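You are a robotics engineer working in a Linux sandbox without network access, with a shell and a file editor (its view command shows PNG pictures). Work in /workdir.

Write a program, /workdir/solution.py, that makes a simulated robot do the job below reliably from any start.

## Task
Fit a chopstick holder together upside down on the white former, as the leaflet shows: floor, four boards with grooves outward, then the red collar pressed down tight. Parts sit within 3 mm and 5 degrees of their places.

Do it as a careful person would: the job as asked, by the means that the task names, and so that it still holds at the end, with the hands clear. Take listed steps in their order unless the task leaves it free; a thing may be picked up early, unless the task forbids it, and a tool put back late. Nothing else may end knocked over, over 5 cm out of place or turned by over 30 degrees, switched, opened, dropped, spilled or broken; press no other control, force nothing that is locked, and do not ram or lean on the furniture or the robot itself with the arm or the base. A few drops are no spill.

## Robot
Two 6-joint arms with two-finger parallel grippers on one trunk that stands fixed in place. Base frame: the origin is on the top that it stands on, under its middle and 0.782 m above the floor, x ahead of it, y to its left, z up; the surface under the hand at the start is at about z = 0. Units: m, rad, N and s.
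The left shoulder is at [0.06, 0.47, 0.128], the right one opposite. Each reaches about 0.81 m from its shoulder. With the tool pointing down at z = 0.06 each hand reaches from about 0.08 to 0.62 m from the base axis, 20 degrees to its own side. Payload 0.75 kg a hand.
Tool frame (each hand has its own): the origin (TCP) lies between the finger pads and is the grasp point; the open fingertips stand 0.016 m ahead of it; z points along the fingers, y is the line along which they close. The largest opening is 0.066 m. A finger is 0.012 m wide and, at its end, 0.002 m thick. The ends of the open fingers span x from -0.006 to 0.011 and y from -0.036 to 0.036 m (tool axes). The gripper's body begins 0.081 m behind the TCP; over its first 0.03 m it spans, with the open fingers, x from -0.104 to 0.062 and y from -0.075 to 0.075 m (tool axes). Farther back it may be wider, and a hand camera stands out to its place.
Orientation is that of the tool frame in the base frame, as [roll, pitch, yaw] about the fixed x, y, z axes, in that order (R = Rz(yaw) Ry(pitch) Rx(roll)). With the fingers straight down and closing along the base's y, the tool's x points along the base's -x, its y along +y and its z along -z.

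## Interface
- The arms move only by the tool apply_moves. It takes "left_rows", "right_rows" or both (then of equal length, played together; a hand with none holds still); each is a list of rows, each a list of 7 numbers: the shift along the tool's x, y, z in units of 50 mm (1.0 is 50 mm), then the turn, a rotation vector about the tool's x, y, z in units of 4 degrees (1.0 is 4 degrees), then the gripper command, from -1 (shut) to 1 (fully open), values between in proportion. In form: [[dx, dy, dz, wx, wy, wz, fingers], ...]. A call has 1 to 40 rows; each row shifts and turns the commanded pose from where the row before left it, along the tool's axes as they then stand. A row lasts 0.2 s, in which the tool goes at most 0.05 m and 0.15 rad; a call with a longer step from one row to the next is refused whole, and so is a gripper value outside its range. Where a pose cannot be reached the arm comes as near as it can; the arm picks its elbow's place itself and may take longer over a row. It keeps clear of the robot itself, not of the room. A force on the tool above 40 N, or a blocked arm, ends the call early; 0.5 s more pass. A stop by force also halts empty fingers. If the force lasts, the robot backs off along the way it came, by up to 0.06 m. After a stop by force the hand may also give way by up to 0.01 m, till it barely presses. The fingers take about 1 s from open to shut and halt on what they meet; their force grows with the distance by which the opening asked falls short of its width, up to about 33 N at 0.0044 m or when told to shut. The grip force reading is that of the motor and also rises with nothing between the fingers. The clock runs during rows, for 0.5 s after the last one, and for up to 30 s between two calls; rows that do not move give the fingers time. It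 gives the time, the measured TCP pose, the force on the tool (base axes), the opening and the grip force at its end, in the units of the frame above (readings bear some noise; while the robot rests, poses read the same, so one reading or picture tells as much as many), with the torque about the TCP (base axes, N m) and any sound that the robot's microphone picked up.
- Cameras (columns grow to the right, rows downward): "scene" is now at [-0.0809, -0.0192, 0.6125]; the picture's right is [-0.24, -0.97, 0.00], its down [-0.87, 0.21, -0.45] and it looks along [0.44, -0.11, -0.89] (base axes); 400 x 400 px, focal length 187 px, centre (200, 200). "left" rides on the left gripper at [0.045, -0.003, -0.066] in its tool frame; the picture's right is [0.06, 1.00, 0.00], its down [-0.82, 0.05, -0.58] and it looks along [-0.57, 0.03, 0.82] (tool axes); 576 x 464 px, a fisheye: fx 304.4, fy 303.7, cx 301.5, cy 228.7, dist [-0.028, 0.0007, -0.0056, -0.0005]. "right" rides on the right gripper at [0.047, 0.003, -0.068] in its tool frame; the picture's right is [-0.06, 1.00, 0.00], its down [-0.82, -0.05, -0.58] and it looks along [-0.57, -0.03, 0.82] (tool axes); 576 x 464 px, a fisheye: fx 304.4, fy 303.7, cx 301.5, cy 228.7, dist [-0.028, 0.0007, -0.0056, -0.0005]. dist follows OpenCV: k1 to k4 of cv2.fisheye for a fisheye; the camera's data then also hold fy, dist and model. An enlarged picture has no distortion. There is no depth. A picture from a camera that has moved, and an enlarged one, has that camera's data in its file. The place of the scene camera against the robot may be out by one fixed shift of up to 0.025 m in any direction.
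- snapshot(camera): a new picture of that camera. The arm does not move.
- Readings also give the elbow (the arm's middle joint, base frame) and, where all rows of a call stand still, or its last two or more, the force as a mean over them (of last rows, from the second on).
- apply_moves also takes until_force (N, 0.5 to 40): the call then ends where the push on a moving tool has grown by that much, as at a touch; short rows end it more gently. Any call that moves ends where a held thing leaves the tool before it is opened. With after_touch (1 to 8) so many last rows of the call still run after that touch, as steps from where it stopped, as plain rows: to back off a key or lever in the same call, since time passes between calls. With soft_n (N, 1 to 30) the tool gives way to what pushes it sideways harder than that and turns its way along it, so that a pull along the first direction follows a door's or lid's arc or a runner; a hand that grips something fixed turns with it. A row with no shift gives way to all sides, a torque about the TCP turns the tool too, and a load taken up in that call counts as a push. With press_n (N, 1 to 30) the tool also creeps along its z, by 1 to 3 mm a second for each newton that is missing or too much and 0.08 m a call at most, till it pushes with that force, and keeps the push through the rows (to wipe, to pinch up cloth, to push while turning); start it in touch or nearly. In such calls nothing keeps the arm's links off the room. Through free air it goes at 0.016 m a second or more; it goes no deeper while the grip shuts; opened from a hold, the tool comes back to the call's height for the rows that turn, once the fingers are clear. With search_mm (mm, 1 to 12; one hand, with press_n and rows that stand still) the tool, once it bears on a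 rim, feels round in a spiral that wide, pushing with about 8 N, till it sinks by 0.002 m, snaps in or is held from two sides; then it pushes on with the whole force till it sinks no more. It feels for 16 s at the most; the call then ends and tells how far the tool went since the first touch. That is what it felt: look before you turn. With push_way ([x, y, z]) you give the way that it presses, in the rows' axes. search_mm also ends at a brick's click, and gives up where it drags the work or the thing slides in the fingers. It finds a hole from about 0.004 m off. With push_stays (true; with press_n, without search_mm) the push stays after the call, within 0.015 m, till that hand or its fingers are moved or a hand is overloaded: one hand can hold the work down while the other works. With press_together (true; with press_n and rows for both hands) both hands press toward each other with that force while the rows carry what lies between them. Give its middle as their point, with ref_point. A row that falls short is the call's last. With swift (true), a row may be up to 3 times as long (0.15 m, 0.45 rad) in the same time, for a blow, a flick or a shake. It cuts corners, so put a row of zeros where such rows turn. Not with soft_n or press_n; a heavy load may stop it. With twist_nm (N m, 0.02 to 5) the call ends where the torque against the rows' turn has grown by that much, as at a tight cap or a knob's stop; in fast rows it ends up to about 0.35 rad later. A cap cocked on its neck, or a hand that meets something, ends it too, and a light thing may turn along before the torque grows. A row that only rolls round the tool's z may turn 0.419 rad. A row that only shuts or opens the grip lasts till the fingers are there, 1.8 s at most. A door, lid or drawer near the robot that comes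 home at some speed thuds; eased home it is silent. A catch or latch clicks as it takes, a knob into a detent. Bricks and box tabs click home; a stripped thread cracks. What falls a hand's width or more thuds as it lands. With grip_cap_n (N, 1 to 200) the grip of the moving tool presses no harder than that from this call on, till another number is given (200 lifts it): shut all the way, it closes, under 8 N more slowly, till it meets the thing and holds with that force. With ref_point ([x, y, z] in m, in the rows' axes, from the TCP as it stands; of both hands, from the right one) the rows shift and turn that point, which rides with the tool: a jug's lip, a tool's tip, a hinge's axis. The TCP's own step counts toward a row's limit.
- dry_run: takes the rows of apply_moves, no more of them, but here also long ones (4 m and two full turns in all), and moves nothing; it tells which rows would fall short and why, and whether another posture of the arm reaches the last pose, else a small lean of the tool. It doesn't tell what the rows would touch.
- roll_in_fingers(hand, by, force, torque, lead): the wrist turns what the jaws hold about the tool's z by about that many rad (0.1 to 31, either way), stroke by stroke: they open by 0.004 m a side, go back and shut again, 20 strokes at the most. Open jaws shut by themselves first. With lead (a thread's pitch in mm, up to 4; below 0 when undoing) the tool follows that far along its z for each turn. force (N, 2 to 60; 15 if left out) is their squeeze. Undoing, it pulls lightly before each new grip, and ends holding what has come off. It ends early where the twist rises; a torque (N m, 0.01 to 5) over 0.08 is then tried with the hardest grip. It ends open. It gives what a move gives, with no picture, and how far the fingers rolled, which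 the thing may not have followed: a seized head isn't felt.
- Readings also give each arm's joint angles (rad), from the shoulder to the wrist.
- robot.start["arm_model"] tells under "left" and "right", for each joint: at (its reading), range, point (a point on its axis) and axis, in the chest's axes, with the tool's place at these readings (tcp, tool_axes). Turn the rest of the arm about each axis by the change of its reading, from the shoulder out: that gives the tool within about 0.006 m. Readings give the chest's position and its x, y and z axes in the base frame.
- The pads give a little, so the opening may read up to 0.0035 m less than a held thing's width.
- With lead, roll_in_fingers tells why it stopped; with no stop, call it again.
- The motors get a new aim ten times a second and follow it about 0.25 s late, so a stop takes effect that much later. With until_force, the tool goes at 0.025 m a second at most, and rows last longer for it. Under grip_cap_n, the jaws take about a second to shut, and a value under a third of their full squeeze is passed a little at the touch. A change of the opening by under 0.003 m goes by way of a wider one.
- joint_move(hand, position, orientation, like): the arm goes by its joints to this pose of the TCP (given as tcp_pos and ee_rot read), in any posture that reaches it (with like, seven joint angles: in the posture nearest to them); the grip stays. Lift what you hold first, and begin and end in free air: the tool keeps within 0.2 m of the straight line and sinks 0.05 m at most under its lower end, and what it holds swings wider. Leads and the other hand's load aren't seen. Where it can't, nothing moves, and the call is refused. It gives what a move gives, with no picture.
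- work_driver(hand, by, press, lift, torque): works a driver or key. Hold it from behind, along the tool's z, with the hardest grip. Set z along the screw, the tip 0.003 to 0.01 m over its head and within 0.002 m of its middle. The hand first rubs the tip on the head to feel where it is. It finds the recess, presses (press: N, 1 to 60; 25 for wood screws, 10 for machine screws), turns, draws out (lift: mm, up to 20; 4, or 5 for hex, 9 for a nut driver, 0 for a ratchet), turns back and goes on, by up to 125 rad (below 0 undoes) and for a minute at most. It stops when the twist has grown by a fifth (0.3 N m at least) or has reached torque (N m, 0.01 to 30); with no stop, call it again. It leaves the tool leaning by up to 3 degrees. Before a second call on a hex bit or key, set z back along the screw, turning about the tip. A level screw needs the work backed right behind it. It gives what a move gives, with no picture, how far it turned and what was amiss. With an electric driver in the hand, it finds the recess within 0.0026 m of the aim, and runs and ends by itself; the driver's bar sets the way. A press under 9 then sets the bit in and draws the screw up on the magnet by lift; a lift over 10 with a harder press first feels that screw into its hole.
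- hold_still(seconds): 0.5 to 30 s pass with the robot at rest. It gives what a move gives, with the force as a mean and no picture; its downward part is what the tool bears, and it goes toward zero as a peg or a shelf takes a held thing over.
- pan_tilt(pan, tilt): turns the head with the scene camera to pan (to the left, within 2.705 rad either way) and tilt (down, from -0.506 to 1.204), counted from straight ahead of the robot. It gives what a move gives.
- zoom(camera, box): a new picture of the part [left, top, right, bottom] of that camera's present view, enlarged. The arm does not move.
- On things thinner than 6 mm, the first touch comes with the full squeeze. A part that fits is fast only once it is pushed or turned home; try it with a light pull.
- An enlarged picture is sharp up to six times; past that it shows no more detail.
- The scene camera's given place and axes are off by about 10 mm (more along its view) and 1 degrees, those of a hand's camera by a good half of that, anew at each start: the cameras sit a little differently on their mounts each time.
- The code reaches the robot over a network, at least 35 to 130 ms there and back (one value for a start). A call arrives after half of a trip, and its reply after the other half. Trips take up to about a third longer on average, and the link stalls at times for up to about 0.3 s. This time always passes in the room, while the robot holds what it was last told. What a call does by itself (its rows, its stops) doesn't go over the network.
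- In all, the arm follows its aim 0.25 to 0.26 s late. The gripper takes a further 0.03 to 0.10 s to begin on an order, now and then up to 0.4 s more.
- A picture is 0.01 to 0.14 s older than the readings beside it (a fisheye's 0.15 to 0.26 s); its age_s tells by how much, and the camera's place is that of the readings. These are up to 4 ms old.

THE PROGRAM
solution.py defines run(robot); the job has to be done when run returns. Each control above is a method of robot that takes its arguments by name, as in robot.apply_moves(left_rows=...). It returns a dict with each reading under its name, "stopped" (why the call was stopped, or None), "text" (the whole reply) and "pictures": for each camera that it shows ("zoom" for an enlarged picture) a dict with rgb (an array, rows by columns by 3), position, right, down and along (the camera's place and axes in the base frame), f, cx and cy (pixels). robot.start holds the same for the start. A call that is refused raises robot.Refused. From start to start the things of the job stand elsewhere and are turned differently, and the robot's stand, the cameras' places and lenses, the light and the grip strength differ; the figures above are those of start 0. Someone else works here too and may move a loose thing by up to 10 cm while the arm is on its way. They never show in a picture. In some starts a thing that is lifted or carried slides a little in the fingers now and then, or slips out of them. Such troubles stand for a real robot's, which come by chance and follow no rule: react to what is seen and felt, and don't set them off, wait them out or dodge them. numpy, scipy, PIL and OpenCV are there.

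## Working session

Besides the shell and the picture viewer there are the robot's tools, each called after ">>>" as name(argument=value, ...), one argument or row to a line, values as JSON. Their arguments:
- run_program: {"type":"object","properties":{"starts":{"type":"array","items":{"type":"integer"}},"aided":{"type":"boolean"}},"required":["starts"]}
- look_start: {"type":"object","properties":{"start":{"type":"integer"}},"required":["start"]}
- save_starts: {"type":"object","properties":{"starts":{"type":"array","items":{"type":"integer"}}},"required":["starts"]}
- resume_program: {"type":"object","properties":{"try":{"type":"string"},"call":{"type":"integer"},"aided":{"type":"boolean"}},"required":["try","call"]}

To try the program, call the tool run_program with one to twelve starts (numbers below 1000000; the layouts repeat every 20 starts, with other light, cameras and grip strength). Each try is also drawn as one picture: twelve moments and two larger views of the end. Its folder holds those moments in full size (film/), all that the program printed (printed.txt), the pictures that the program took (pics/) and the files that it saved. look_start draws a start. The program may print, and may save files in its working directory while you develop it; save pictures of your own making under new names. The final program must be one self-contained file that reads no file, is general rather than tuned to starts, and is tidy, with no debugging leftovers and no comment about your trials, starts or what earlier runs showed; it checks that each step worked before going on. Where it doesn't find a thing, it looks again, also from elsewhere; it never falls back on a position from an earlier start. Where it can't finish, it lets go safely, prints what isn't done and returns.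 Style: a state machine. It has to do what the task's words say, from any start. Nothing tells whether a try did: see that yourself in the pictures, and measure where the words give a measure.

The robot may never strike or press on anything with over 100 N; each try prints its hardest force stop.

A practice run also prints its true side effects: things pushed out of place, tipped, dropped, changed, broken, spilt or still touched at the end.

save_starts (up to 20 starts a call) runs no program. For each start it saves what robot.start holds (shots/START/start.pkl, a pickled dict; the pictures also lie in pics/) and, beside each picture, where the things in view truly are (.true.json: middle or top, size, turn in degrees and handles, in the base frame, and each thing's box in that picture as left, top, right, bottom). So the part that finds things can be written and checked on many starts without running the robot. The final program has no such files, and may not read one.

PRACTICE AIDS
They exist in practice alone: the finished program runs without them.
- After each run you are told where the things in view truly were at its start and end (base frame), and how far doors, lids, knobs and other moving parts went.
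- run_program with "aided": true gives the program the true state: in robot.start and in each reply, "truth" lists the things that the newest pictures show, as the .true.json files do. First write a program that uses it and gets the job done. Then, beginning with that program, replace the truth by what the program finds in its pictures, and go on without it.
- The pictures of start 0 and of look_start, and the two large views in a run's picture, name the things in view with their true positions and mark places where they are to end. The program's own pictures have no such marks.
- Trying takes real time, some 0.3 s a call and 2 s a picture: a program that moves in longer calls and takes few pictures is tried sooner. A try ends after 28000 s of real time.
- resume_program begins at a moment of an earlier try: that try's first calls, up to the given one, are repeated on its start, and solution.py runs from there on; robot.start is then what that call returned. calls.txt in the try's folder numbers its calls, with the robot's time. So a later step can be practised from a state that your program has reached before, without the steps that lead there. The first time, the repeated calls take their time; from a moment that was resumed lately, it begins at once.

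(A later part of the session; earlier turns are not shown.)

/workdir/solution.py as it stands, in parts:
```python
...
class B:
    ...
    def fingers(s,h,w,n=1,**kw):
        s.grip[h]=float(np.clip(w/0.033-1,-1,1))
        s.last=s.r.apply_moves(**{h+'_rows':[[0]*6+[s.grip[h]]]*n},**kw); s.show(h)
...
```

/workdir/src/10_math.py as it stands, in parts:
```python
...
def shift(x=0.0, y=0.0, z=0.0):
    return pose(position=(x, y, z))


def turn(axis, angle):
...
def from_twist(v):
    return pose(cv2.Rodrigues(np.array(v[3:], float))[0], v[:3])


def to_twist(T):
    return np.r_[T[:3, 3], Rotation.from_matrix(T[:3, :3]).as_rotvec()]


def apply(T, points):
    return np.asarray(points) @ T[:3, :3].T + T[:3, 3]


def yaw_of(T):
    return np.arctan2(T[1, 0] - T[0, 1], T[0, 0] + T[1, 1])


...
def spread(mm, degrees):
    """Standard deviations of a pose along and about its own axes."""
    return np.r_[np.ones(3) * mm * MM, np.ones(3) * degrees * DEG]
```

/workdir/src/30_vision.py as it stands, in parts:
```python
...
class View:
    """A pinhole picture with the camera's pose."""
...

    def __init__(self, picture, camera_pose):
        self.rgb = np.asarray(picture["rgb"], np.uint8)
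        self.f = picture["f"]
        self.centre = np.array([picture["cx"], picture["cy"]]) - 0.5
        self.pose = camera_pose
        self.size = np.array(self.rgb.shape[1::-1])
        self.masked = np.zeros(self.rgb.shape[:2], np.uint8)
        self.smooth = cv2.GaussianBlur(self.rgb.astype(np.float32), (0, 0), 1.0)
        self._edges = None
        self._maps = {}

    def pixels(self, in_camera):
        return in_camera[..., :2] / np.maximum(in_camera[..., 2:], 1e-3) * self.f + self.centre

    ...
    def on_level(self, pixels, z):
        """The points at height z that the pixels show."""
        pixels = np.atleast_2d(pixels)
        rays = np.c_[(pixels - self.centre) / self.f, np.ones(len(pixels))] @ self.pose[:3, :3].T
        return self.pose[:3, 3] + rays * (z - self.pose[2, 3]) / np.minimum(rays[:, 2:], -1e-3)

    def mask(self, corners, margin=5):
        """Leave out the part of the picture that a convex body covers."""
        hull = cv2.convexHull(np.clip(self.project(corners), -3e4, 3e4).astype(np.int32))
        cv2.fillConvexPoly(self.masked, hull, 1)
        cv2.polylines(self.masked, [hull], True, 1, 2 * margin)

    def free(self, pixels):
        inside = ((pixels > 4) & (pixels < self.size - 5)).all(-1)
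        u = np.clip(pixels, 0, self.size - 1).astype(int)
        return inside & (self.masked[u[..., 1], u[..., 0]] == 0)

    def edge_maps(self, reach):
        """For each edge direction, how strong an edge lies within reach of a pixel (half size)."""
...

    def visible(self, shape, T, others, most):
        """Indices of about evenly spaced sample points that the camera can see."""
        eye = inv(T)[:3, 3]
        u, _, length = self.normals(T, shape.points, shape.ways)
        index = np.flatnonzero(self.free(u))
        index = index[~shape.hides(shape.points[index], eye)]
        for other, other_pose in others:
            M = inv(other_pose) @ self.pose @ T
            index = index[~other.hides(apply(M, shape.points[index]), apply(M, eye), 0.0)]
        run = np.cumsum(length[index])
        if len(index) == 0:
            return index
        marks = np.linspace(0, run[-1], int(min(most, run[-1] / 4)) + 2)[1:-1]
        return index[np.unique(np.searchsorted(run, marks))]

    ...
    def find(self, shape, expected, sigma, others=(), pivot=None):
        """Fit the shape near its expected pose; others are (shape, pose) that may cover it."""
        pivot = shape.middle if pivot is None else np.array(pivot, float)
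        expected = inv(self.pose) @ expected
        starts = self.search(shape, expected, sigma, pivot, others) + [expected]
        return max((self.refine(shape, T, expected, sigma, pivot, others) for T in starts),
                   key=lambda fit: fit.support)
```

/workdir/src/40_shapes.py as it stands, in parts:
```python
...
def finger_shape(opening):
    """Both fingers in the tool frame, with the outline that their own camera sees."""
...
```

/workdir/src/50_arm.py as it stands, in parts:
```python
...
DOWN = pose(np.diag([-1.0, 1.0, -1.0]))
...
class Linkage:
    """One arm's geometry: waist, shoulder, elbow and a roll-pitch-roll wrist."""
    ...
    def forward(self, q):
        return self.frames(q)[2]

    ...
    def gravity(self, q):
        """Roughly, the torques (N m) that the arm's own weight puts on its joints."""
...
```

```bash
cd /workdir; cat >> src/50_arm.py <<'E'


class Calibration:
    """Joint offsets, sag, camera mounts and the former's pose, from sightings of it and of the fingers."""

    PARTS = {"left": slice(0, 18), "right": slice(18, 36), "scene": slice(36, 42), "former": slice(42, 48)}

    def __init__(self, linkages, mounts, scene):
        self.linkages, self.mounts = linkages, dict(mounts, scene=scene)
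        arm = np.r_[np.array([1, 1, 1, 3, 3, 5]) * DEG, np.array([0.01, 1, 1, 8, 8, 8]) * 1e-3,
                    spread([4, 4, 9], 0.8)]
        self.sigma = np.r_[arm, arm, spread(18, 1.2), spread([100, 100, 0.7], [0.1, 0.1, 20])]
        self.x = np.zeros(48)
        self.first_former = np.eye(4)
        self.sightings = []

    def joint_error(self, hand, q):
        x = self.x[self.PARTS[hand]]
        return x[:6] + x[6:12] * self.linkages[hand].gravity(q)

    def tool(self, hand, q):
        return self.linkages[hand].forward(q + self.joint_error(hand, q))

    def mount(self, camera):
        return self.mounts[camera] @ from_twist(self.x[self.PARTS[camera]][-6:])

    def camera(self, camera, q):
        return self.mount(camera) if camera == "scene" else self.tool(camera, q) @ self.mount(camera)

    @property
    def former(self):
        return self.first_former @ from_twist(self.x[self.PARTS["former"]])

    def set_former(self, T):
        """Begin anew with a former that stands about there."""
        self.first_former = T
        self.x[self.PARTS["former"]] = 0
        self.sightings = [s for s in self.sightings if s["thing"] != "former"]

    def add(self, thing, fit):
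        slack = spread(0.15, 0.15) if thing == "fingers" else spread(0.25, 0.1)
        covariance = inv(fit.information + np.diag(spread(50, 20) ** -2)) + np.diag(slack ** 2)
        self.sightings.append({"thing": thing, "camera": fit.view.camera, "q": fit.view.joints, "at": None,
                               "seen": fit.in_camera, "weight": np.linalg.cholesky(inv(covariance)).T})
        self.solve()

    def miss(self, s):
        if s["thing"] == "fingers":
            expected = inv(self.mount(s["camera"]))
        else:
            expected = inv(self.camera(s["camera"], s["q"])) @ self.former
        return s["weight"] @ to_twist(inv(s["seen"]) @ expected)

    def linearise(self, s):
        s["at"], s["miss"], s["slope"] = self.x.copy(), self.miss(s), np.zeros((6, len(self.x)))
        for i in np.r_[self.PARTS[s["camera"]], self.PARTS["former"]]:
            self.x[i] += 1e-6
            s["slope"][:, i] = (self.miss(s) - s["miss"]) / 1e-6
            self.x[i] -= 1e-6

    def solve(self):
        for _ in range(8):
            normal, pull = np.diag(self.sigma ** -2), -self.x / self.sigma ** 2
            for s in self.sightings:
                fresh = s["at"] is None
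                if fresh or np.abs(self.x - s["at"]).max() > 0.004:
                    self.linearise(s)
                miss = s["miss"] + s["slope"] @ (self.x - s["at"])
                weight = 1.0 if fresh else 1 / (1 + miss @ miss / 36)
                normal += weight * s["slope"].T @ s["slope"]
                pull -= weight * s["slope"].T @ miss
            self.x += np.linalg.solve(normal, pull)


class Arm:
    """Moves one hand to true poses, making up for joint offsets and friction."""

    LAG_UP = np.array([3.0, 8.5, 7.5, 3.0, 4.0, 3.0]) * 1e-3
    LAG_DOWN = np.array([-1.0, -15.0, -7.0, -3.5, -4.5, -3.0]) * 1e-3

    def __init__(self, rig, name, linkage):
        self.rig, self.name, self.linkage = rig, name, linkage
        self.aim = self.read_pose()
        self.fingers = 1.0

    def reading(self, key):
        return self.rig.state[f"{self.name}_{key}"]

    def read_pose(self):
        return pose(Rotation.from_euler("xyz", self.reading("ee_rot")).as_matrix(), self.reading("tcp_pos"))

    @property
    def joints(self):
        return self.linkage.joints(self.read_pose())

    @property
    def pose(self):
        return self.rig.calibration.tool(self.name, self.joints)

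    @property
    def opening(self):
        return self.reading("opening")

    def joints_for(self, T):
        """The joint readings at which the tool truly has this pose."""
        q = self.linkage.joints(T)
        error = self.rig.calibration.joint_error
        return q - error(self.name, q - error(self.name, q))

    def reaches(self, *poses):
        return all(self.linkage.reaches(T) and self.linkage.reaches(self.linkage.forward(self.joints_for(T)))
                   for T in poses)

    def line(self, A, B, step):
        """Poses along the straight way, rolled in the direction that the wrist has room for."""
        M = inv(A) @ B
        roll = yaw_of(M)
        swing = to_twist(M @ turn("z", -roll))[3:]
        best = None
        for roll in (roll, roll - np.sign(roll) * 2 * np.pi):
            count = int(max(norm(M[:3, 3]) / step, (norm(swing) + abs(roll)) / 0.12)) + 1
            poses = [A @ from_twist(s * np.r_[M[:3, 3], swing]) @ turn("z", s * roll)
                     for s in np.arange(count + 1) / count]
            jump = np.abs(np.diff([self.joints_for(T) for T in poses], axis=0)).max()
            if best is None or jump < best[0]:
                best = jump, poses[1:]
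            if jump < 2:
                break
        return best[1]

    def send(self, aims, rest=0, **options):
        """Play commanded poses as rows; returns why the robot stopped, if it did."""
        rows = []
        for aim in aims:
            v = to_twist(inv(self.aim) @ aim)
            count = int(max(norm(v[:3]) / 0.048, norm(v[3:]) / 0.145)) + 1
            for left in range(count, 0, -1):
                v = to_twist(inv(self.aim) @ aim) / left
                self.aim = self.aim @ from_twist(v)
                rows.append(np.r_[v[:3] / 0.05, v[3:] / (4 * DEG), self.fingers].tolist())
        rows += [[0.0] * 6 + [self.fingers]] * rest
        for first in range(0, len(rows), 40):
            self.rig.state = self.rig.robot.apply_moves(**{f"{self.name}_rows": rows[first:first + 40]},
                                                        **options)
            if self.rig.state["stopped"]:
                self.aim = self.read_pose()
                return self.rig.state["stopped"]
        return None

    def move(self, *goals, step=25 * MM, rest=0, **options):
        """Go through the poses in straight lines, each joint's command leading it by its friction."""
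        q, here, aims = self.joints, self.pose, []
        lead = np.clip(self.linkage.joints(self.aim) - q, self.LAG_DOWN, self.LAG_UP)
        for goal in goals:
            for T in self.line(here, goal, step):
                wanted = self.joints_for(T)
                lead = np.clip(lead + 3 * (wanted - q), self.LAG_DOWN, self.LAG_UP)
                aims.append(self.linkage.forward(wanted + lead))
                q = wanted
            here = goal
        return self.send(aims, rest, **options)

    def off(self, goal, points):
        """The largest miss of these tool points: sideways, or half the one in height."""
        miss = apply(self.pose, points) - apply(goal, points)
        return max(norm(miss[:, :2], axis=1).max(), np.abs(miss[:, 2]).max() / 2)

    def settle(self, goal, points=(FINGERTIP,), within=0.6 * MM, tries=8):
        """Nudge the joints till these tool points are where the goal has them."""
        wanted = self.joints_for(goal)
        for _ in range(tries):
            if self.off(goal, points) < within:
                return True
            q = self.joints
            lead = np.clip(self.linkage.joints(self.aim) - q, self.LAG_DOWN - 0.012, self.LAG_UP + 0.012)
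            lead = np.clip(lead + 3 * (wanted - q), np.minimum(lead, self.LAG_DOWN + 0.003),
                           np.maximum(lead, self.LAG_UP - 0.003))
            if self.send([self.linkage.forward(wanted + lead)]):
                return False
        return self.off(goal, points) < within

    def grip(self, opening, **options):
        self.fingers = float(np.clip(2 * opening / WIDEST - 1, -1, 1))
        return self.send([], rest=3, **options)


class Rig:
    """The robot: its arms, its cameras and what is known of their errors."""

    def __init__(self, robot):
        self.robot, self.state = robot, robot.start
        self.lenses = robot.start["pictures"]
        chest = np.array(robot.start["chest position"])
        linkages = {hand: Linkage(robot.start["arm_model"][hand], chest) for hand in HANDS}
        self.arms = {hand: Arm(self, hand, linkages[hand]) for hand in HANDS}
        mounts = {hand: inv(self.arms[hand].read_pose()) @ self.stated_pose(self.lenses[hand]) for hand in HANDS}
        self.calibration = Calibration(linkages, mounts, self.stated_pose(self.lenses["scene"]))

    @staticmethod
    def stated_pose(picture):
        u, _, v = np.linalg.svd(np.c_[picture["right"], picture["down"], picture["along"]])
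        return pose(u @ v, picture["position"])

    def box(self, camera, in_camera, margin):
        """The square of the camera's whole view that holds the points and a margin (rad) round them."""
        lens = self.lenses[camera]
        side = np.maximum(norm(in_camera[:, :2], axis=1, keepdims=True), 1e-9)
        angle = np.minimum(np.arctan2(side, in_camera[:, 2:]), 1.2)
        radius = angle if lens.get("model") == "fisheye" else np.tan(angle)
        size = np.array(lens["rgb"].shape[1::-1])
        u = np.clip(in_camera[:, :2] / side * radius * lens["f"] + (lens["cx"], lens["cy"]), 0, size)
        half = np.clip(np.ptp(u, axis=0).max() / 2 + margin * lens["f"], size[0] / 12, 0.4 * size[1])
        middle = np.clip((u.min(0) + u.max(0)) / 2, half, size - half)
        return np.r_[middle - half, middle + half].round().tolist()

    def look(self, camera, points, margin=0.06):
        """An enlarged picture of these points, with the camera's true pose."""
        arm = self.arms.get(camera)
        expected = self.calibration.camera(camera, arm and arm.joints)
        box = self.box(camera, apply(inv(expected), np.atleast_2d(points)), margin)
        picture = self.robot.zoom(camera=camera, box=box)["pictures"]["zoom"]
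        q = arm and arm.linkage.joints(self.stated_pose(picture) @ inv(self.calibration.mounts[camera]))
        return View(picture, self.calibration.camera(camera, q), camera, q)

    def tool_in(self, view):
        """The pose of the hand that took the picture."""
        return view.pose @ inv(self.calibration.mount(view.camera))

    def mask_fingers(self, view):
        for piece in finger_shape(self.arms[view.camera].opening).pieces:
            view.mask(apply(self.tool_in(view), piece))
        return view

    def learn(self, thing, fit):
        self.calibration.add(thing, fit)
        fit.view.pose = self.calibration.camera(fit.view.camera, fit.view.joints)
E
python3 - <<'E'
s=open('/workdir/src/30_vision.py').read()
s=s.replace("""    def __init__(self, picture, camera_pose):
""","""    def __init__(self, picture, camera_pose, camera="scene", joints=None):
        self.camera, self.joints = camera, joints
""")
s=s.replace("""        cv2.polylines(self.masked, [hull], True, 1, 2 * margin)
""","""        cv2.polylines(self.masked, [hull], True, 1, 2 * margin)
        self._edges, self._maps = None, {}
""")
s+='''
    def scan(self, shape, resting, yaws, count=4, step=5 * MM):
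        """Likely poses of a shape that rests anywhere in the picture, at any of these yaws."""
        found = []
        tile = self.size[0] / 3
        for corner in np.ndindex(3, 3):
            level = apply(resting, shape.middle)
            middle = self.on_level((np.array(corner) + 0.5) * tile, level[2])[0]
            pitch = step * self.f / norm(middle - self.pose[:3, 3])
            if pitch < 1.5:
                continue
            grid = np.mgrid[0:tile:pitch, 0:tile:pitch].reshape(2, -1).T + np.array(corner) * tile
            spots = self.on_level(grid, level[2])
            moves = ((spots - middle) @ self.pose[:3, :3]).astype(np.float32)
            maps = self.edge_maps(min((4, 6, 10, 16, 24), key=lambda reach: abs(reach - 1.4 * pitch)))
            for yaw in yaws:
                turned = turn("z", yaw) @ shift(*-level) @ resting
                T = inv(self.pose) @ shift(*middle) @ turned
                index = self.visible(shape, T, (), 70, anywhere=True)
                normals = self.normals(T, shape.points[index], shape.ways[index])[1]
                k = np.rint(np.arctan2(normals[:, 1], normals[:, 0]) * self.BINS / np.pi).astype(int)
                u = self.pixels(apply(T, shape.points[index]).astype(np.float32) + moves[:, None])
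                u = np.clip(u / 2 + 0.5, 0, maps.shape[1] - 1).astype(np.int32)
                merit = maps[k % self.BINS, u[..., 1], u[..., 0]].sum(1) / max(len(index), 30)
                found += [(merit[i], spots[i], shift(*spots[i]) @ turned) for i in np.argsort(-merit)[:12]]
        best = []
        for _, spot, T in sorted(found, key=lambda entry: -entry[0]):
            if len(best) < count and all(norm(spot - other) > 25 * MM for other, _ in best):
                best.append((spot, T))
        return [T for _, T in best]
'''
s=s.replace("def visible(self, shape, T, others, most):","def visible(self, shape, T, others, most, anywhere=False):").replace("np.flatnonzero(self.free(u))","np.flatnonzero(self.free(u) | anywhere)")
open('/workdir/src/30_vision.py','w').write(s)
E
cat > dev/hooks.py <<'E'


# ---- development hooks
import pickle as _pk, time as _tm
np.set_printoptions(suppress=True, linewidth=200, precision=2)
_LOG=[]
def sh(T):
    v=to_twist(T); return '['+' '.join('%.1f'%a for a in v[:3]*1e3)+' | '+' '.join('%.1f'%a for a in np.degrees(v[3:]))+']'
def _name(shape):
    return next((k for k,v in globals().items() if v is shape),'fingers')
_look=Rig.look
def _look2(self,camera,*a,**k):
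    v=_look(self,camera,*a,**k); v.n=len(_LOG)
    _LOG.append(dict(cam=camera,call=self.robot._n,f=v.f,cx=v.centre[0]+.5,cy=v.centre[1]+.5,pose=v.pose.copy(),joints=v.joints,fits=[],tag=getattr(self,'tag',''),x=self.calibration.x.copy(),mounts=self.calibration.mounts,former=self.calibration.former,
       state={k:w for k,w in self.state.items() if k not in('pictures','text')}))
    return v
Rig.look=_look2
_find=View.find
def _find2(self,shape,expected,sigma,others=(),pivot=None,**k):
    f=_find(self,shape,expected,sigma,others,pivot,**k)
    _LOG[self.n]['fits'].append(dict(shape=_name(shape),expected=expected,sigma=sigma,others=[(_name(s),T) for s,T in others],pivot=pivot,pose=self.pose.copy(),in_camera=f.in_camera,support=f.support,information=f.information,mask=np.packbits(self.masked)))
    print('    . pic',self.n,self.camera,_name(shape),'sup %.2f'%f.support,'d',sh(inv(expected)@f.pose))
    return f
View.find=_find2
_send=Arm.send
def _send2(self,*a,**k):
    r=_send(self,*a,**k); st=self.rig.state
    extra=[l for l in st['text'].split('\n') if not any(l.startswith(w) for w in('t:','left_','right_','chest','head','left joints','right joints'))]
    if r or extra: print('    ! call',self.rig.robot._n,self.name,r,extra)
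    return r
Arm.send=_send2
_settle=Arm.settle
def _settle2(self,goal,points=(FINGERTIP,),*a,**k):
    n=self.rig.robot._n; o=self.off(goal,points); r=_settle(self,goal,points,*a,**k)
    print('    ~ settle',self.name,'%.1f -> %.1f in %d'%(o*1e3,self.off(goal,points)*1e3,self.rig.robot._n-n),'call',self.rig.robot._n); return r
Arm.settle=_settle2
_run=run
def run(robot):
    t=_tm.process_time()
    try: _run(robot)
    finally:
        _pk.dump(_LOG,open('views.pkl','wb')); print('cpu %.0f s, %d pictures'%(_tm.process_time()-t,len(_LOG)))
E
cat > dev/exp_cal.py <<'E'

def viewpoint(target, distance, yaw, lean=0.0, side=0.0):
    return shift(*target) @ turn("z", yaw) @ turn("x", side) @ turn("y", -lean) @ DOWN @ shift(0.04, 0, -distance)
def run(robot):
    import sys; sys.stdout=open('out.txt','w',buffering=1)
    rig=Rig(robot); L,R=rig.arms['left'],rig.arms['right']
    L.move(shift(.27,.40,.27)@DOWN); R.move(shift(.30,-.50,.27)@DOWN)
    views=[rig.look('scene',(.29,y,.03),.31) for y in (.13,-.13,-.37)]
    v=views[1]; f=max((v.find(FORMER,T,spread(6,[1,1,6])) for T in v.scan(FORMER,np.eye(4),np.arange(-45,45,10)*DEG)),key=lambda f:f.support)
    C=rig.calibration; C.set_former(shift(*f.pose[:2,3])@turn('z',yaw_of(f.pose)))
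    v=rig.look('scene',apply(f.pose,FORMER.points),.02); rig.learn('former',v.find(FORMER,f.pose,spread(4,1.5)))
    rng=np.random.default_rng(0)
    for arm in (R,L):
        F=C.former; top=apply(F,(0,0,.08))
        if arm is R: poses=[(.13,0,0,0),(.11,90,10,0),(.11,180,0,0),(.11,-90,0,0),(.13,0,30,0),(.13,45,55,0),(.13,0,0,35),(.14,90,0,-35),(.1,90,-15,0)]
        else: poses=[(.2,-70,45,0),(.23,-90,55,0),(.23,-45,50,0),(.22,110,-50,0),(.25,135,-62,0),(.25,90,-60,0),(.22,0,10,-50)]
        for i,(d,a,b,c) in enumerate(poses):
            T=viewpoint(top,d,a*DEG,b*DEG,c*DEG)
            if not arm.reaches(T): print('skip',d,a,b,c); continue
            arm.move(T); arm.settle(T); arm.send([],1)
            fs=finger_shape(arm.opening)
            v=rig.look(arm.name,np.r_[apply(F,FORMER.points),apply(T,fs.points)],.12)
            f=v.find(fs,rig.tool_in(v),spread(7,1) if i==0 else spread(1,.5))
            if i<2: rig.learn('fingers',f)
            rig.mask_fingers(v)
            if i==0: f=max((v.find(FORMER,T,spread(7,[3,3,4])) for T in v.scan(FORMER,np.eye(4),yaw_of(F)+np.arange(-12,13,6)*DEG,3)),key=lambda f:f.support)
            else: f=v.find(FORMER,C.former,spread(7,2))
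            if f.support>.6: rig.learn('former',f)
        arm.move(shift(.27,.40,.27)@DOWN if arm is L else shift(.30,-.50,.27)@DOWN)
    print(sh(C.former)); print(C.x*1e3)
E
cat > tools/build.sh <<'E'
#!/bin/bash
# build.sh [extra files...]  -> solution.py
cd /workdir; cat src/[0-9]*.py "$@" > solution.py; python3 -m py_compile solution.py && wc -l solution.py
E
chmod +x tools/build.sh; bash tools/build.sh dev/exp_cal.py dev/hooks.py
```

```text
801 solution.py
```

>>> run_program(
  starts=[0,7,12,19],
  aided=true,
)

```text
start 0: the program ran to its end; ended at 163 s after 122 calls; force stops 0; side effects: none; picture: runs/008_start0/film.png
truly, at the start (base frame, m): narrow side board middle [0.251, 0.103, 0.068], turned -87.0 degrees; narrow side board middle [0.369, -0.331, 0.068], turned -94.0 degrees; wide side board middle [0.411, 0.112, 0.068], turned -87.0 degrees; wide side board middle [0.331, 0.108, 0.068], turned -87.0 degrees; floor piece middle [0.282, 0.01, 0.028], turned -87.0 degrees; clamping collar middle [0.262, -0.324, 0.018], turned 4.0 degrees; gluing former middle [0.325, -0.15, 0.06], turned -90.0 degrees; parts board middle [0.329, 0.062, 0.014], turned -87.0 degrees; rough wooden holder middle [0.285, 0.27, 0.032], turned -160.0 degrees; rough wooden holder middle [0.37, 0.29, 0.032], turned -162.0 degrees; rough wooden holder middle [0.455, 0.315, 0.032], turned -157.0 degrees; holder leaflet middle [0.614, -0.074, 0.133], turned -87.0 degrees; rough wooden holder middle [0.58, 0.25, 0.059], turned -62.0 degrees; parts board middle [0.283, -0.361, 0.014], turned -94.0 degrees; rough wooden holder middle [0.35, 0.44, 0.032], turned -110.0 degrees; rough wooden holder middle [0.525, -0.381, 0.059], turned -82.0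 degrees
truly, at the end (base frame, m): narrow side board middle [0.251, 0.103, 0.068], turned -87.0 degrees; narrow side board middle [0.369, -0.331, 0.068], turned -94.0 degrees; wide side board middle [0.411, 0.112, 0.068], turned -87.0 degrees; wide side board middle [0.331, 0.108, 0.068], turned -87.0 degrees; floor piece middle [0.282, 0.01, 0.028], turned -87.0 degrees; clamping collar middle [0.262, -0.324, 0.018], turned 4.0 degrees; rough wooden holder middle [0.35, 0.44, 0.032], turned -110.0 degrees; grinder switch middle [0.448, -0.596, 0.068], slid to -0.0 (shut 0.0, open 0.012); rough wooden holder middle [0.285, 0.27, 0.032], turned -160.0 degrees; speed dial middle [0.339, -0.618, 0.025], turned to 90.0 degrees (shut 0.0, open 180.0); rough wooden holder middle [0.37, 0.29, 0.032], turned -162.0 degrees; angle grinder middle [0.414, -0.587, 0.034], turned -4.0 degrees; hand brush middle [0.32, 0.63, 0.039], turned -82.0 degrees; parts board middle [0.283, -0.361, 0.014], turned -94.0 degrees; rough wooden holder middle [0.455, 0.315, 0.032], turned -157.0 degrees; mounted sanding disc middle [0.535, -0.522, 0.05], turned -4.0 degrees
truly, parts that move: sanding pad turns from 0 (shut) to 360 (open) degrees: -0 at the start, -0 to -0 on the way, -0 at the end; grinder switch slides from 0 (shut) to 12 (open) mm: -0 at the start, -0 to -0 on the way, -0 at the end; speed dial turns from 0 (shut) to 180 (open) degrees: 90 at the start, 90 to 90 on the way, 90 at the end

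start 7: the program ran to its end; ended at 183 s after 152 calls; force stops 0; side effects: none; picture: runs/008_start7/film.png
truly, at the start (base frame, m): narrow side board middle [0.239, 0.216, 0.068], turned -95.0 degrees; narrow side board middle [0.381, -0.238, 0.068], turned -79.0 degrees; wide side board middle [0.399, 0.201, 0.068], turned -95.0 degrees; wide side board middle [0.319, 0.209, 0.068], turned -95.0 degrees; floor piece middle [0.256, 0.119, 0.028], turned -95.0 degrees; clamping collar middle [0.234, -0.321, 0.018], turned -141.0 degrees; grinder switch middle [0.448, -0.496, 0.068], slid to -0.0 (shut 0.0, open 0.012); angle grinder middle [0.414, -0.487, 0.034], turned -4.0 degrees; speed dial middle [0.339, -0.518, 0.025], turned to 90.0 degrees (shut 0.0, open 180.0); sanding pad middle [0.535, -0.432, 0.049], turned to -0.0 degrees (shut 0.0, open 360.0); mounted sanding disc middle [0.535, -0.422, 0.05], turned -4.0 degrees; rough wooden holder middle [0.525, -0.281, 0.059], turned -82.0 degrees; parts board middle [0.305, -0.289, 0.014], turned -79.0 degrees; worn sanding disc middle [0.557, -0.612, -0.021], turned -90.0 degrees; rough wooden holder middle [0.285, 0.37, 0.032], turned -160.0 degrees; rough wooden holder middle [0.37, 0.39, 0.032], turned -162.0 degrees
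truly, at the end (base frame, m): narrow side board middle [0.239, 0.216, 0.068], turned -95.0 degrees; narrow side board middle [0.381, -0.238, 0.068], turned -79.0 degrees; wide side board middle [0.399, 0.201, 0.068], turned -95.0 degrees; wide side board middle [0.319, 0.209, 0.068], turned -95.0 degrees; floor piece middle [0.256, 0.119, 0.028], turned -95.0 degrees; clamping collar middle [0.234, -0.321, 0.018], turned -141.0 degrees; rough wooden holder middle [0.285, 0.37, 0.032], turned -160.0 degrees; grinder switch middle [0.448, -0.496, 0.068], slid to -0.0 (shut 0.0, open 0.012); speed dial middle [0.339, -0.518, 0.025], turned to 90.0 degrees (shut 0.0, open 180.0); rough wooden holder middle [0.37, 0.39, 0.032], turned -162.0 degrees; angle grinder middle [0.414, -0.487, 0.034], turned -4.0 degrees; rough wooden holder middle [0.35, 0.54, 0.032], turned -110.0 degrees; rough wooden holder middle [0.455, 0.415, 0.032], turned -157.0 degrees; sanding pad middle [0.535, -0.432, 0.049], turned to -0.0 degrees (shut 0.0, open 360.0); mounted sanding disc middle [0.535, -0.422, 0.05], turned -4.0 degrees; parts board middle [0.305, -0.289, 0.014], turned -79.0 degrees
truly, parts that move: grinder switch slides from 0 (shut) to 12 (open) mm: -0 at the start, -0 to -0 on the way, -0 at the end; speed dial turns from 0 (shut) to 180 (open) degrees: 90 at the start, 90 to 90 on the way, 90 at the end; sanding pad turns from 0 (shut) to 360 (open) degrees: -0 at the start, -0 to -0 on the way, -0 at the end

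start 12: the program ran to its end; ended at 145 s after 114 calls; force stops 0; side effects: none; picture: runs/008_start12/film.png
truly, at the start (base frame, m): narrow side board middle [0.214, 0.17, 0.068], turned -90.0 degrees; narrow side board middle [0.355, -0.295, 0.068], turned -89.0 degrees; wide side board middle [0.374, 0.171, 0.068], turned -90.0 degrees; wide side board middle [0.294, 0.171, 0.068], turned -90.0 degrees; floor piece middle [0.24, 0.075, 0.028], turned -90.0 degrees; clamping collar middle [0.122, -0.278, 0.016], turned -174.0 degrees; gluing former middle [0.275, -0.1, 0.06], turned -90.0 degrees; rough wooden holder middle [0.32, 0.34, 0.032], turned -162.0 degrees; rough wooden holder middle [0.235, 0.32, 0.032], turned -160.0 degrees; rough wooden holder middle [0.405, 0.365, 0.032], turned -157.0 degrees; parts board middle [0.29, 0.126, 0.014], turned -90.0 degrees; rough wooden holder middle [0.53, 0.3, 0.059], turned -62.0 degrees; holder leaflet middle [0.566, -0.026, 0.133], turned -87.0 degrees; rough wooden holder middle [0.3, 0.49, 0.032], turned -110.0 degrees; wood chip middle [0.49, 0.444, 0.004], turned 108.0 degrees; wood chip middle [0.475, 0.5, 0.003], turned 134.0 degrees
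truly, at the end (base frame, m): narrow side board middle [0.214, 0.17, 0.068], turned -90.0 degrees; narrow side board middle [0.355, -0.295, 0.068], turned -89.0 degrees; wide side board middle [0.374, 0.171, 0.068], turned -90.0 degrees; wide side board middle [0.294, 0.171, 0.068], turned -90.0 degrees; floor piece middle [0.24, 0.075, 0.028], turned -90.0 degrees; clamping collar middle [0.122, -0.278, 0.016], turned -174.0 degrees; grinder switch middle [0.398, -0.546, 0.068], slid to -0.0 (shut 0.0, open 0.012); speed dial middle [0.289, -0.568, 0.025], turned to 90.0 degrees (shut 0.0, open 180.0); rough wooden holder middle [0.32, 0.34, 0.032], turned -162.0 degrees; angle grinder middle [0.364, -0.537, 0.034], turned -4.0 degrees; rough wooden holder middle [0.235, 0.32, 0.032], turned -160.0 degrees; rough wooden holder middle [0.3, 0.49, 0.032], turned -110.0 degrees; rough wooden holder middle [0.405, 0.365, 0.032], turned -157.0 degrees; sanding pad middle [0.485, -0.483, 0.049], turned to -0.0 degrees (shut 0.0, open 360.0); mounted sanding disc middle [0.485, -0.472, 0.05], turned -4.0 degrees; parts board middle [0.271, -0.331, 0.014], turned -89.0 degrees
truly, parts that move: grinder switch slides from 0 (shut) to 12 (open) mm: -0 at the start, -0 to -0 on the way, -0 at the end; sanding pad turns from 0 (shut) to 360 (open) degrees: -0 at the start, -0 to -0 on the way, -0 at the end; speed dial turns from 0 (shut) to 180 (open) degrees: 90 at the start, 90 to 90 on the way, 90 at the end

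start 19: the program ran to its end; ended at 142 s after 105 calls; force stops 0; side effects: none; picture: runs/008_start19/film.png
truly, at the start (base frame, m): narrow side board middle [0.304, 0.053, 0.068], turned -93.0 degrees; narrow side board middle [0.426, -0.359, 0.068], turned -87.0 degrees; wide side board middle [0.464, 0.043, 0.068], turned -93.0 degrees; wide side board middle [0.384, 0.048, 0.068], turned -93.0 degrees; floor piece middle [0.324, -0.044, 0.028], turned -93.0 degrees; clamping collar middle [0.264, -0.466, 0.018], turned -124.0 degrees; gluing former middle [0.325, -0.2, 0.06], turned -90.0 degrees; parts board middle [0.377, 0.003, 0.014], turned -93.0 degrees; rough wooden holder middle [0.285, 0.22, 0.032], turned -160.0 degrees; rough wooden holder middle [0.37, 0.24, 0.032], turned -162.0 degrees; rough wooden holder middle [0.455, 0.265, 0.032], turned -157.0 degrees; rough wooden holder middle [0.58, 0.2, 0.059], turned -62.0 degrees; parts board middle [0.343, -0.398, 0.014], turned -87.0 degrees; holder leaflet middle [0.624, -0.148, 0.133], turned -92.0 degrees; rough wooden holder middle [0.35, 0.39, 0.032], turned -110.0 degrees; rough wooden holder middle [0.525, -0.431, 0.059], turned -82.0 degrees
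truly, at the end (base frame, m): narrow side board middle [0.304, 0.053, 0.068], turned -93.0 degrees; narrow side board middle [0.426, -0.359, 0.068], turned -87.0 degrees; wide side board middle [0.464, 0.043, 0.068], turned -93.0 degrees; wide side board middle [0.384, 0.048, 0.068], turned -93.0 degrees; floor piece middle [0.324, -0.044, 0.028], turned -93.0 degrees; clamping collar middle [0.264, -0.466, 0.018], turned -124.0 degrees; rough wooden holder middle [0.35, 0.39, 0.032], turned -110.0 degrees; hand brush middle [0.32, 0.58, 0.039], turned -82.0 degrees; parts board middle [0.343, -0.398, 0.014], turned -87.0 degrees; grinder switch middle [0.448, -0.646, 0.068], slid to -0.0 (shut 0.0, open 0.012); rough wooden holder middle [0.285, 0.22, 0.032], turned -160.0 degrees; speed dial middle [0.339, -0.668, 0.025], turned to 90.0 degrees (shut 0.0, open 180.0); rough wooden holder middle [0.37, 0.24, 0.032], turned -162.0 degrees; angle grinder middle [0.414, -0.637, 0.034], turned -4.0 degrees; rough wooden holder middle [0.525, -0.431, 0.059], turned -82.0 degrees; mounted sanding disc middle [0.535, -0.572, 0.05], turned -4.0 degrees
truly, parts that move: grinder switch slides from 0 (shut) to 12 (open) mm: -0 at the start, -0 to -0 on the way, -0 at the end; sanding pad turns from 0 (shut) to 360 (open) degrees: -0 at the start, -0 to -0 on the way, -0 at the end; speed dial turns from 0 (shut) to 180 (open) degrees: 90 at the start, 90 to 90 on the way, 90 at the end
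```

```bash
cd /workdir && ls -la . src dev tools runs && wc -l src/* dev/*.py
```

```text
.:
total 84
drwxr-xr-x 10 agent agent  4096 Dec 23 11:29 .
drwxr-xr-x 22 root  root   4096 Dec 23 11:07 ..
drwxr-xr-x  2 agent agent  4096 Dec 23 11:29 __pycache__
drwxr-xr-x  2 agent agent  4096 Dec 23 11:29 dev
drwxr-xr-x  2 agent agent  4096 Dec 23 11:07 pics
drwxr-xr-x 13 agent agent  4096 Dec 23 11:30 runs
drwxr-xr-x 22 agent agent  4096 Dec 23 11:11 shots
-rw-r--r--  1 agent agent 37024 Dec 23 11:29 solution.py
drwxr-xr-x  2 agent agent  4096 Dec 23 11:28 src
drwxr-xr-x  3 agent agent  4096 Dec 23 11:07 start0
drwxr-xr-x  2 agent agent  4096 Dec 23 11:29 tools

dev:
total 52
drwxr-xr-x  2 agent agent 4096 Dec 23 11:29 .
drwxr-xr-x 10 agent agent 4096 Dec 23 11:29 ..
-rw-r--r--  1 agent agent 2602 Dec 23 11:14 base0.py
-rw-r--r--  1 agent agent 2050 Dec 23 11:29 exp_cal.py
-rw-r--r--  1 agent agent 2512 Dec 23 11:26 fit_fing.py
-rw-r--r--  1 agent agent 2808 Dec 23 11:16 fit_former.py
-rw-r--r--  1 agent agent 2920 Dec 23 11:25 fit_kin.py
-rw-r--r--  1 agent agent 3360 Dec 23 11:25 fit_parts.py
-rw-r--r--  1 agent agent 2907 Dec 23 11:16 geo.py
-rw-r--r--  1 agent agent 2204 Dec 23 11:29 hooks.py
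-rw-r--r--  1 agent agent  854 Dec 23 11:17 kin.py
-rw-r--r--  1 agent agent 2497 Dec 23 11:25 lib.py
-rw-r--r--  1 agent agent 1237 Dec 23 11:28 reach.py

runs:
total 52
drwxr-xr-x 13 agent agent 4096 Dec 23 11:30 .
drwxr-xr-x 10 agent agent 4096 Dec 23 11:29 ..
drwxr-xr-x  3 agent agent 4096 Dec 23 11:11 002_start0
drwxr-xr-x  4 agent agent 4096 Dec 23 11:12 003_start7
drwxr-xr-x  4 agent agent 4096 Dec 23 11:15 004_start0
drwxr-xr-x  4 agent agent 4096 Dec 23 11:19 005_start0
drwxr-xr-x  4 agent agent 4096 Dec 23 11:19 005_start1
drwxr-xr-x  4 agent agent 4096 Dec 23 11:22 006_start1
drwxr-xr-x  4 agent agent 4096 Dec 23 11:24 007_start0
drwxr-xr-x  4 agent agent 4096 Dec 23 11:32 008_start0
drwxr-xr-x  4 agent agent 4096 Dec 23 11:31 008_start12
drwxr-xr-x  4 agent agent 4096 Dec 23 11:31 008_start19
drwxr-xr-x  4 agent agent 4096 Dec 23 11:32 008_start7

src:
total 48
drwxr-xr-x  2 agent agent  4096 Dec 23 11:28 .
drwxr-xr-x 10 agent agent  4096 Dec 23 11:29 ..
-rw-r--r--  1 agent agent  1520 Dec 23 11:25 10_math.py
-rw-r--r--  1 agent agent 14162 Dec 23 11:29 30_vision.py
-rw-r--r--  1 agent agent  3831 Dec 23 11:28 40_shapes.py
-rw-r--r--  1 agent agent 13257 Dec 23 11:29 50_arm.py

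tools:
total 20
drwxr-xr-x  2 agent agent 4096 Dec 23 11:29 .
drwxr-xr-x 10 agent agent 4096 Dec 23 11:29 ..
-rwxr-xr-x  1 agent agent  162 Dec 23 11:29 build.sh
-rw-r--r--  1 agent agent  562 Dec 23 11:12 mont.py
-rw-r--r--  1 agent agent  907 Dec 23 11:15 vl.py
   67 src/10_math.py
  269 src/30_vision.py
   99 src/40_shapes.py
  294 src/50_arm.py
   45 dev/base0.py
   30 dev/exp_cal.py
   42 dev/fit_fing.py
   58 dev/fit_former.py
   36 dev/fit_kin.py
   46 dev/fit_parts.py
   56 dev/geo.py
   42 dev/hooks.py
   15 dev/kin.py
   38 dev/lib.py
   24 dev/reach.py
 1161 total
```

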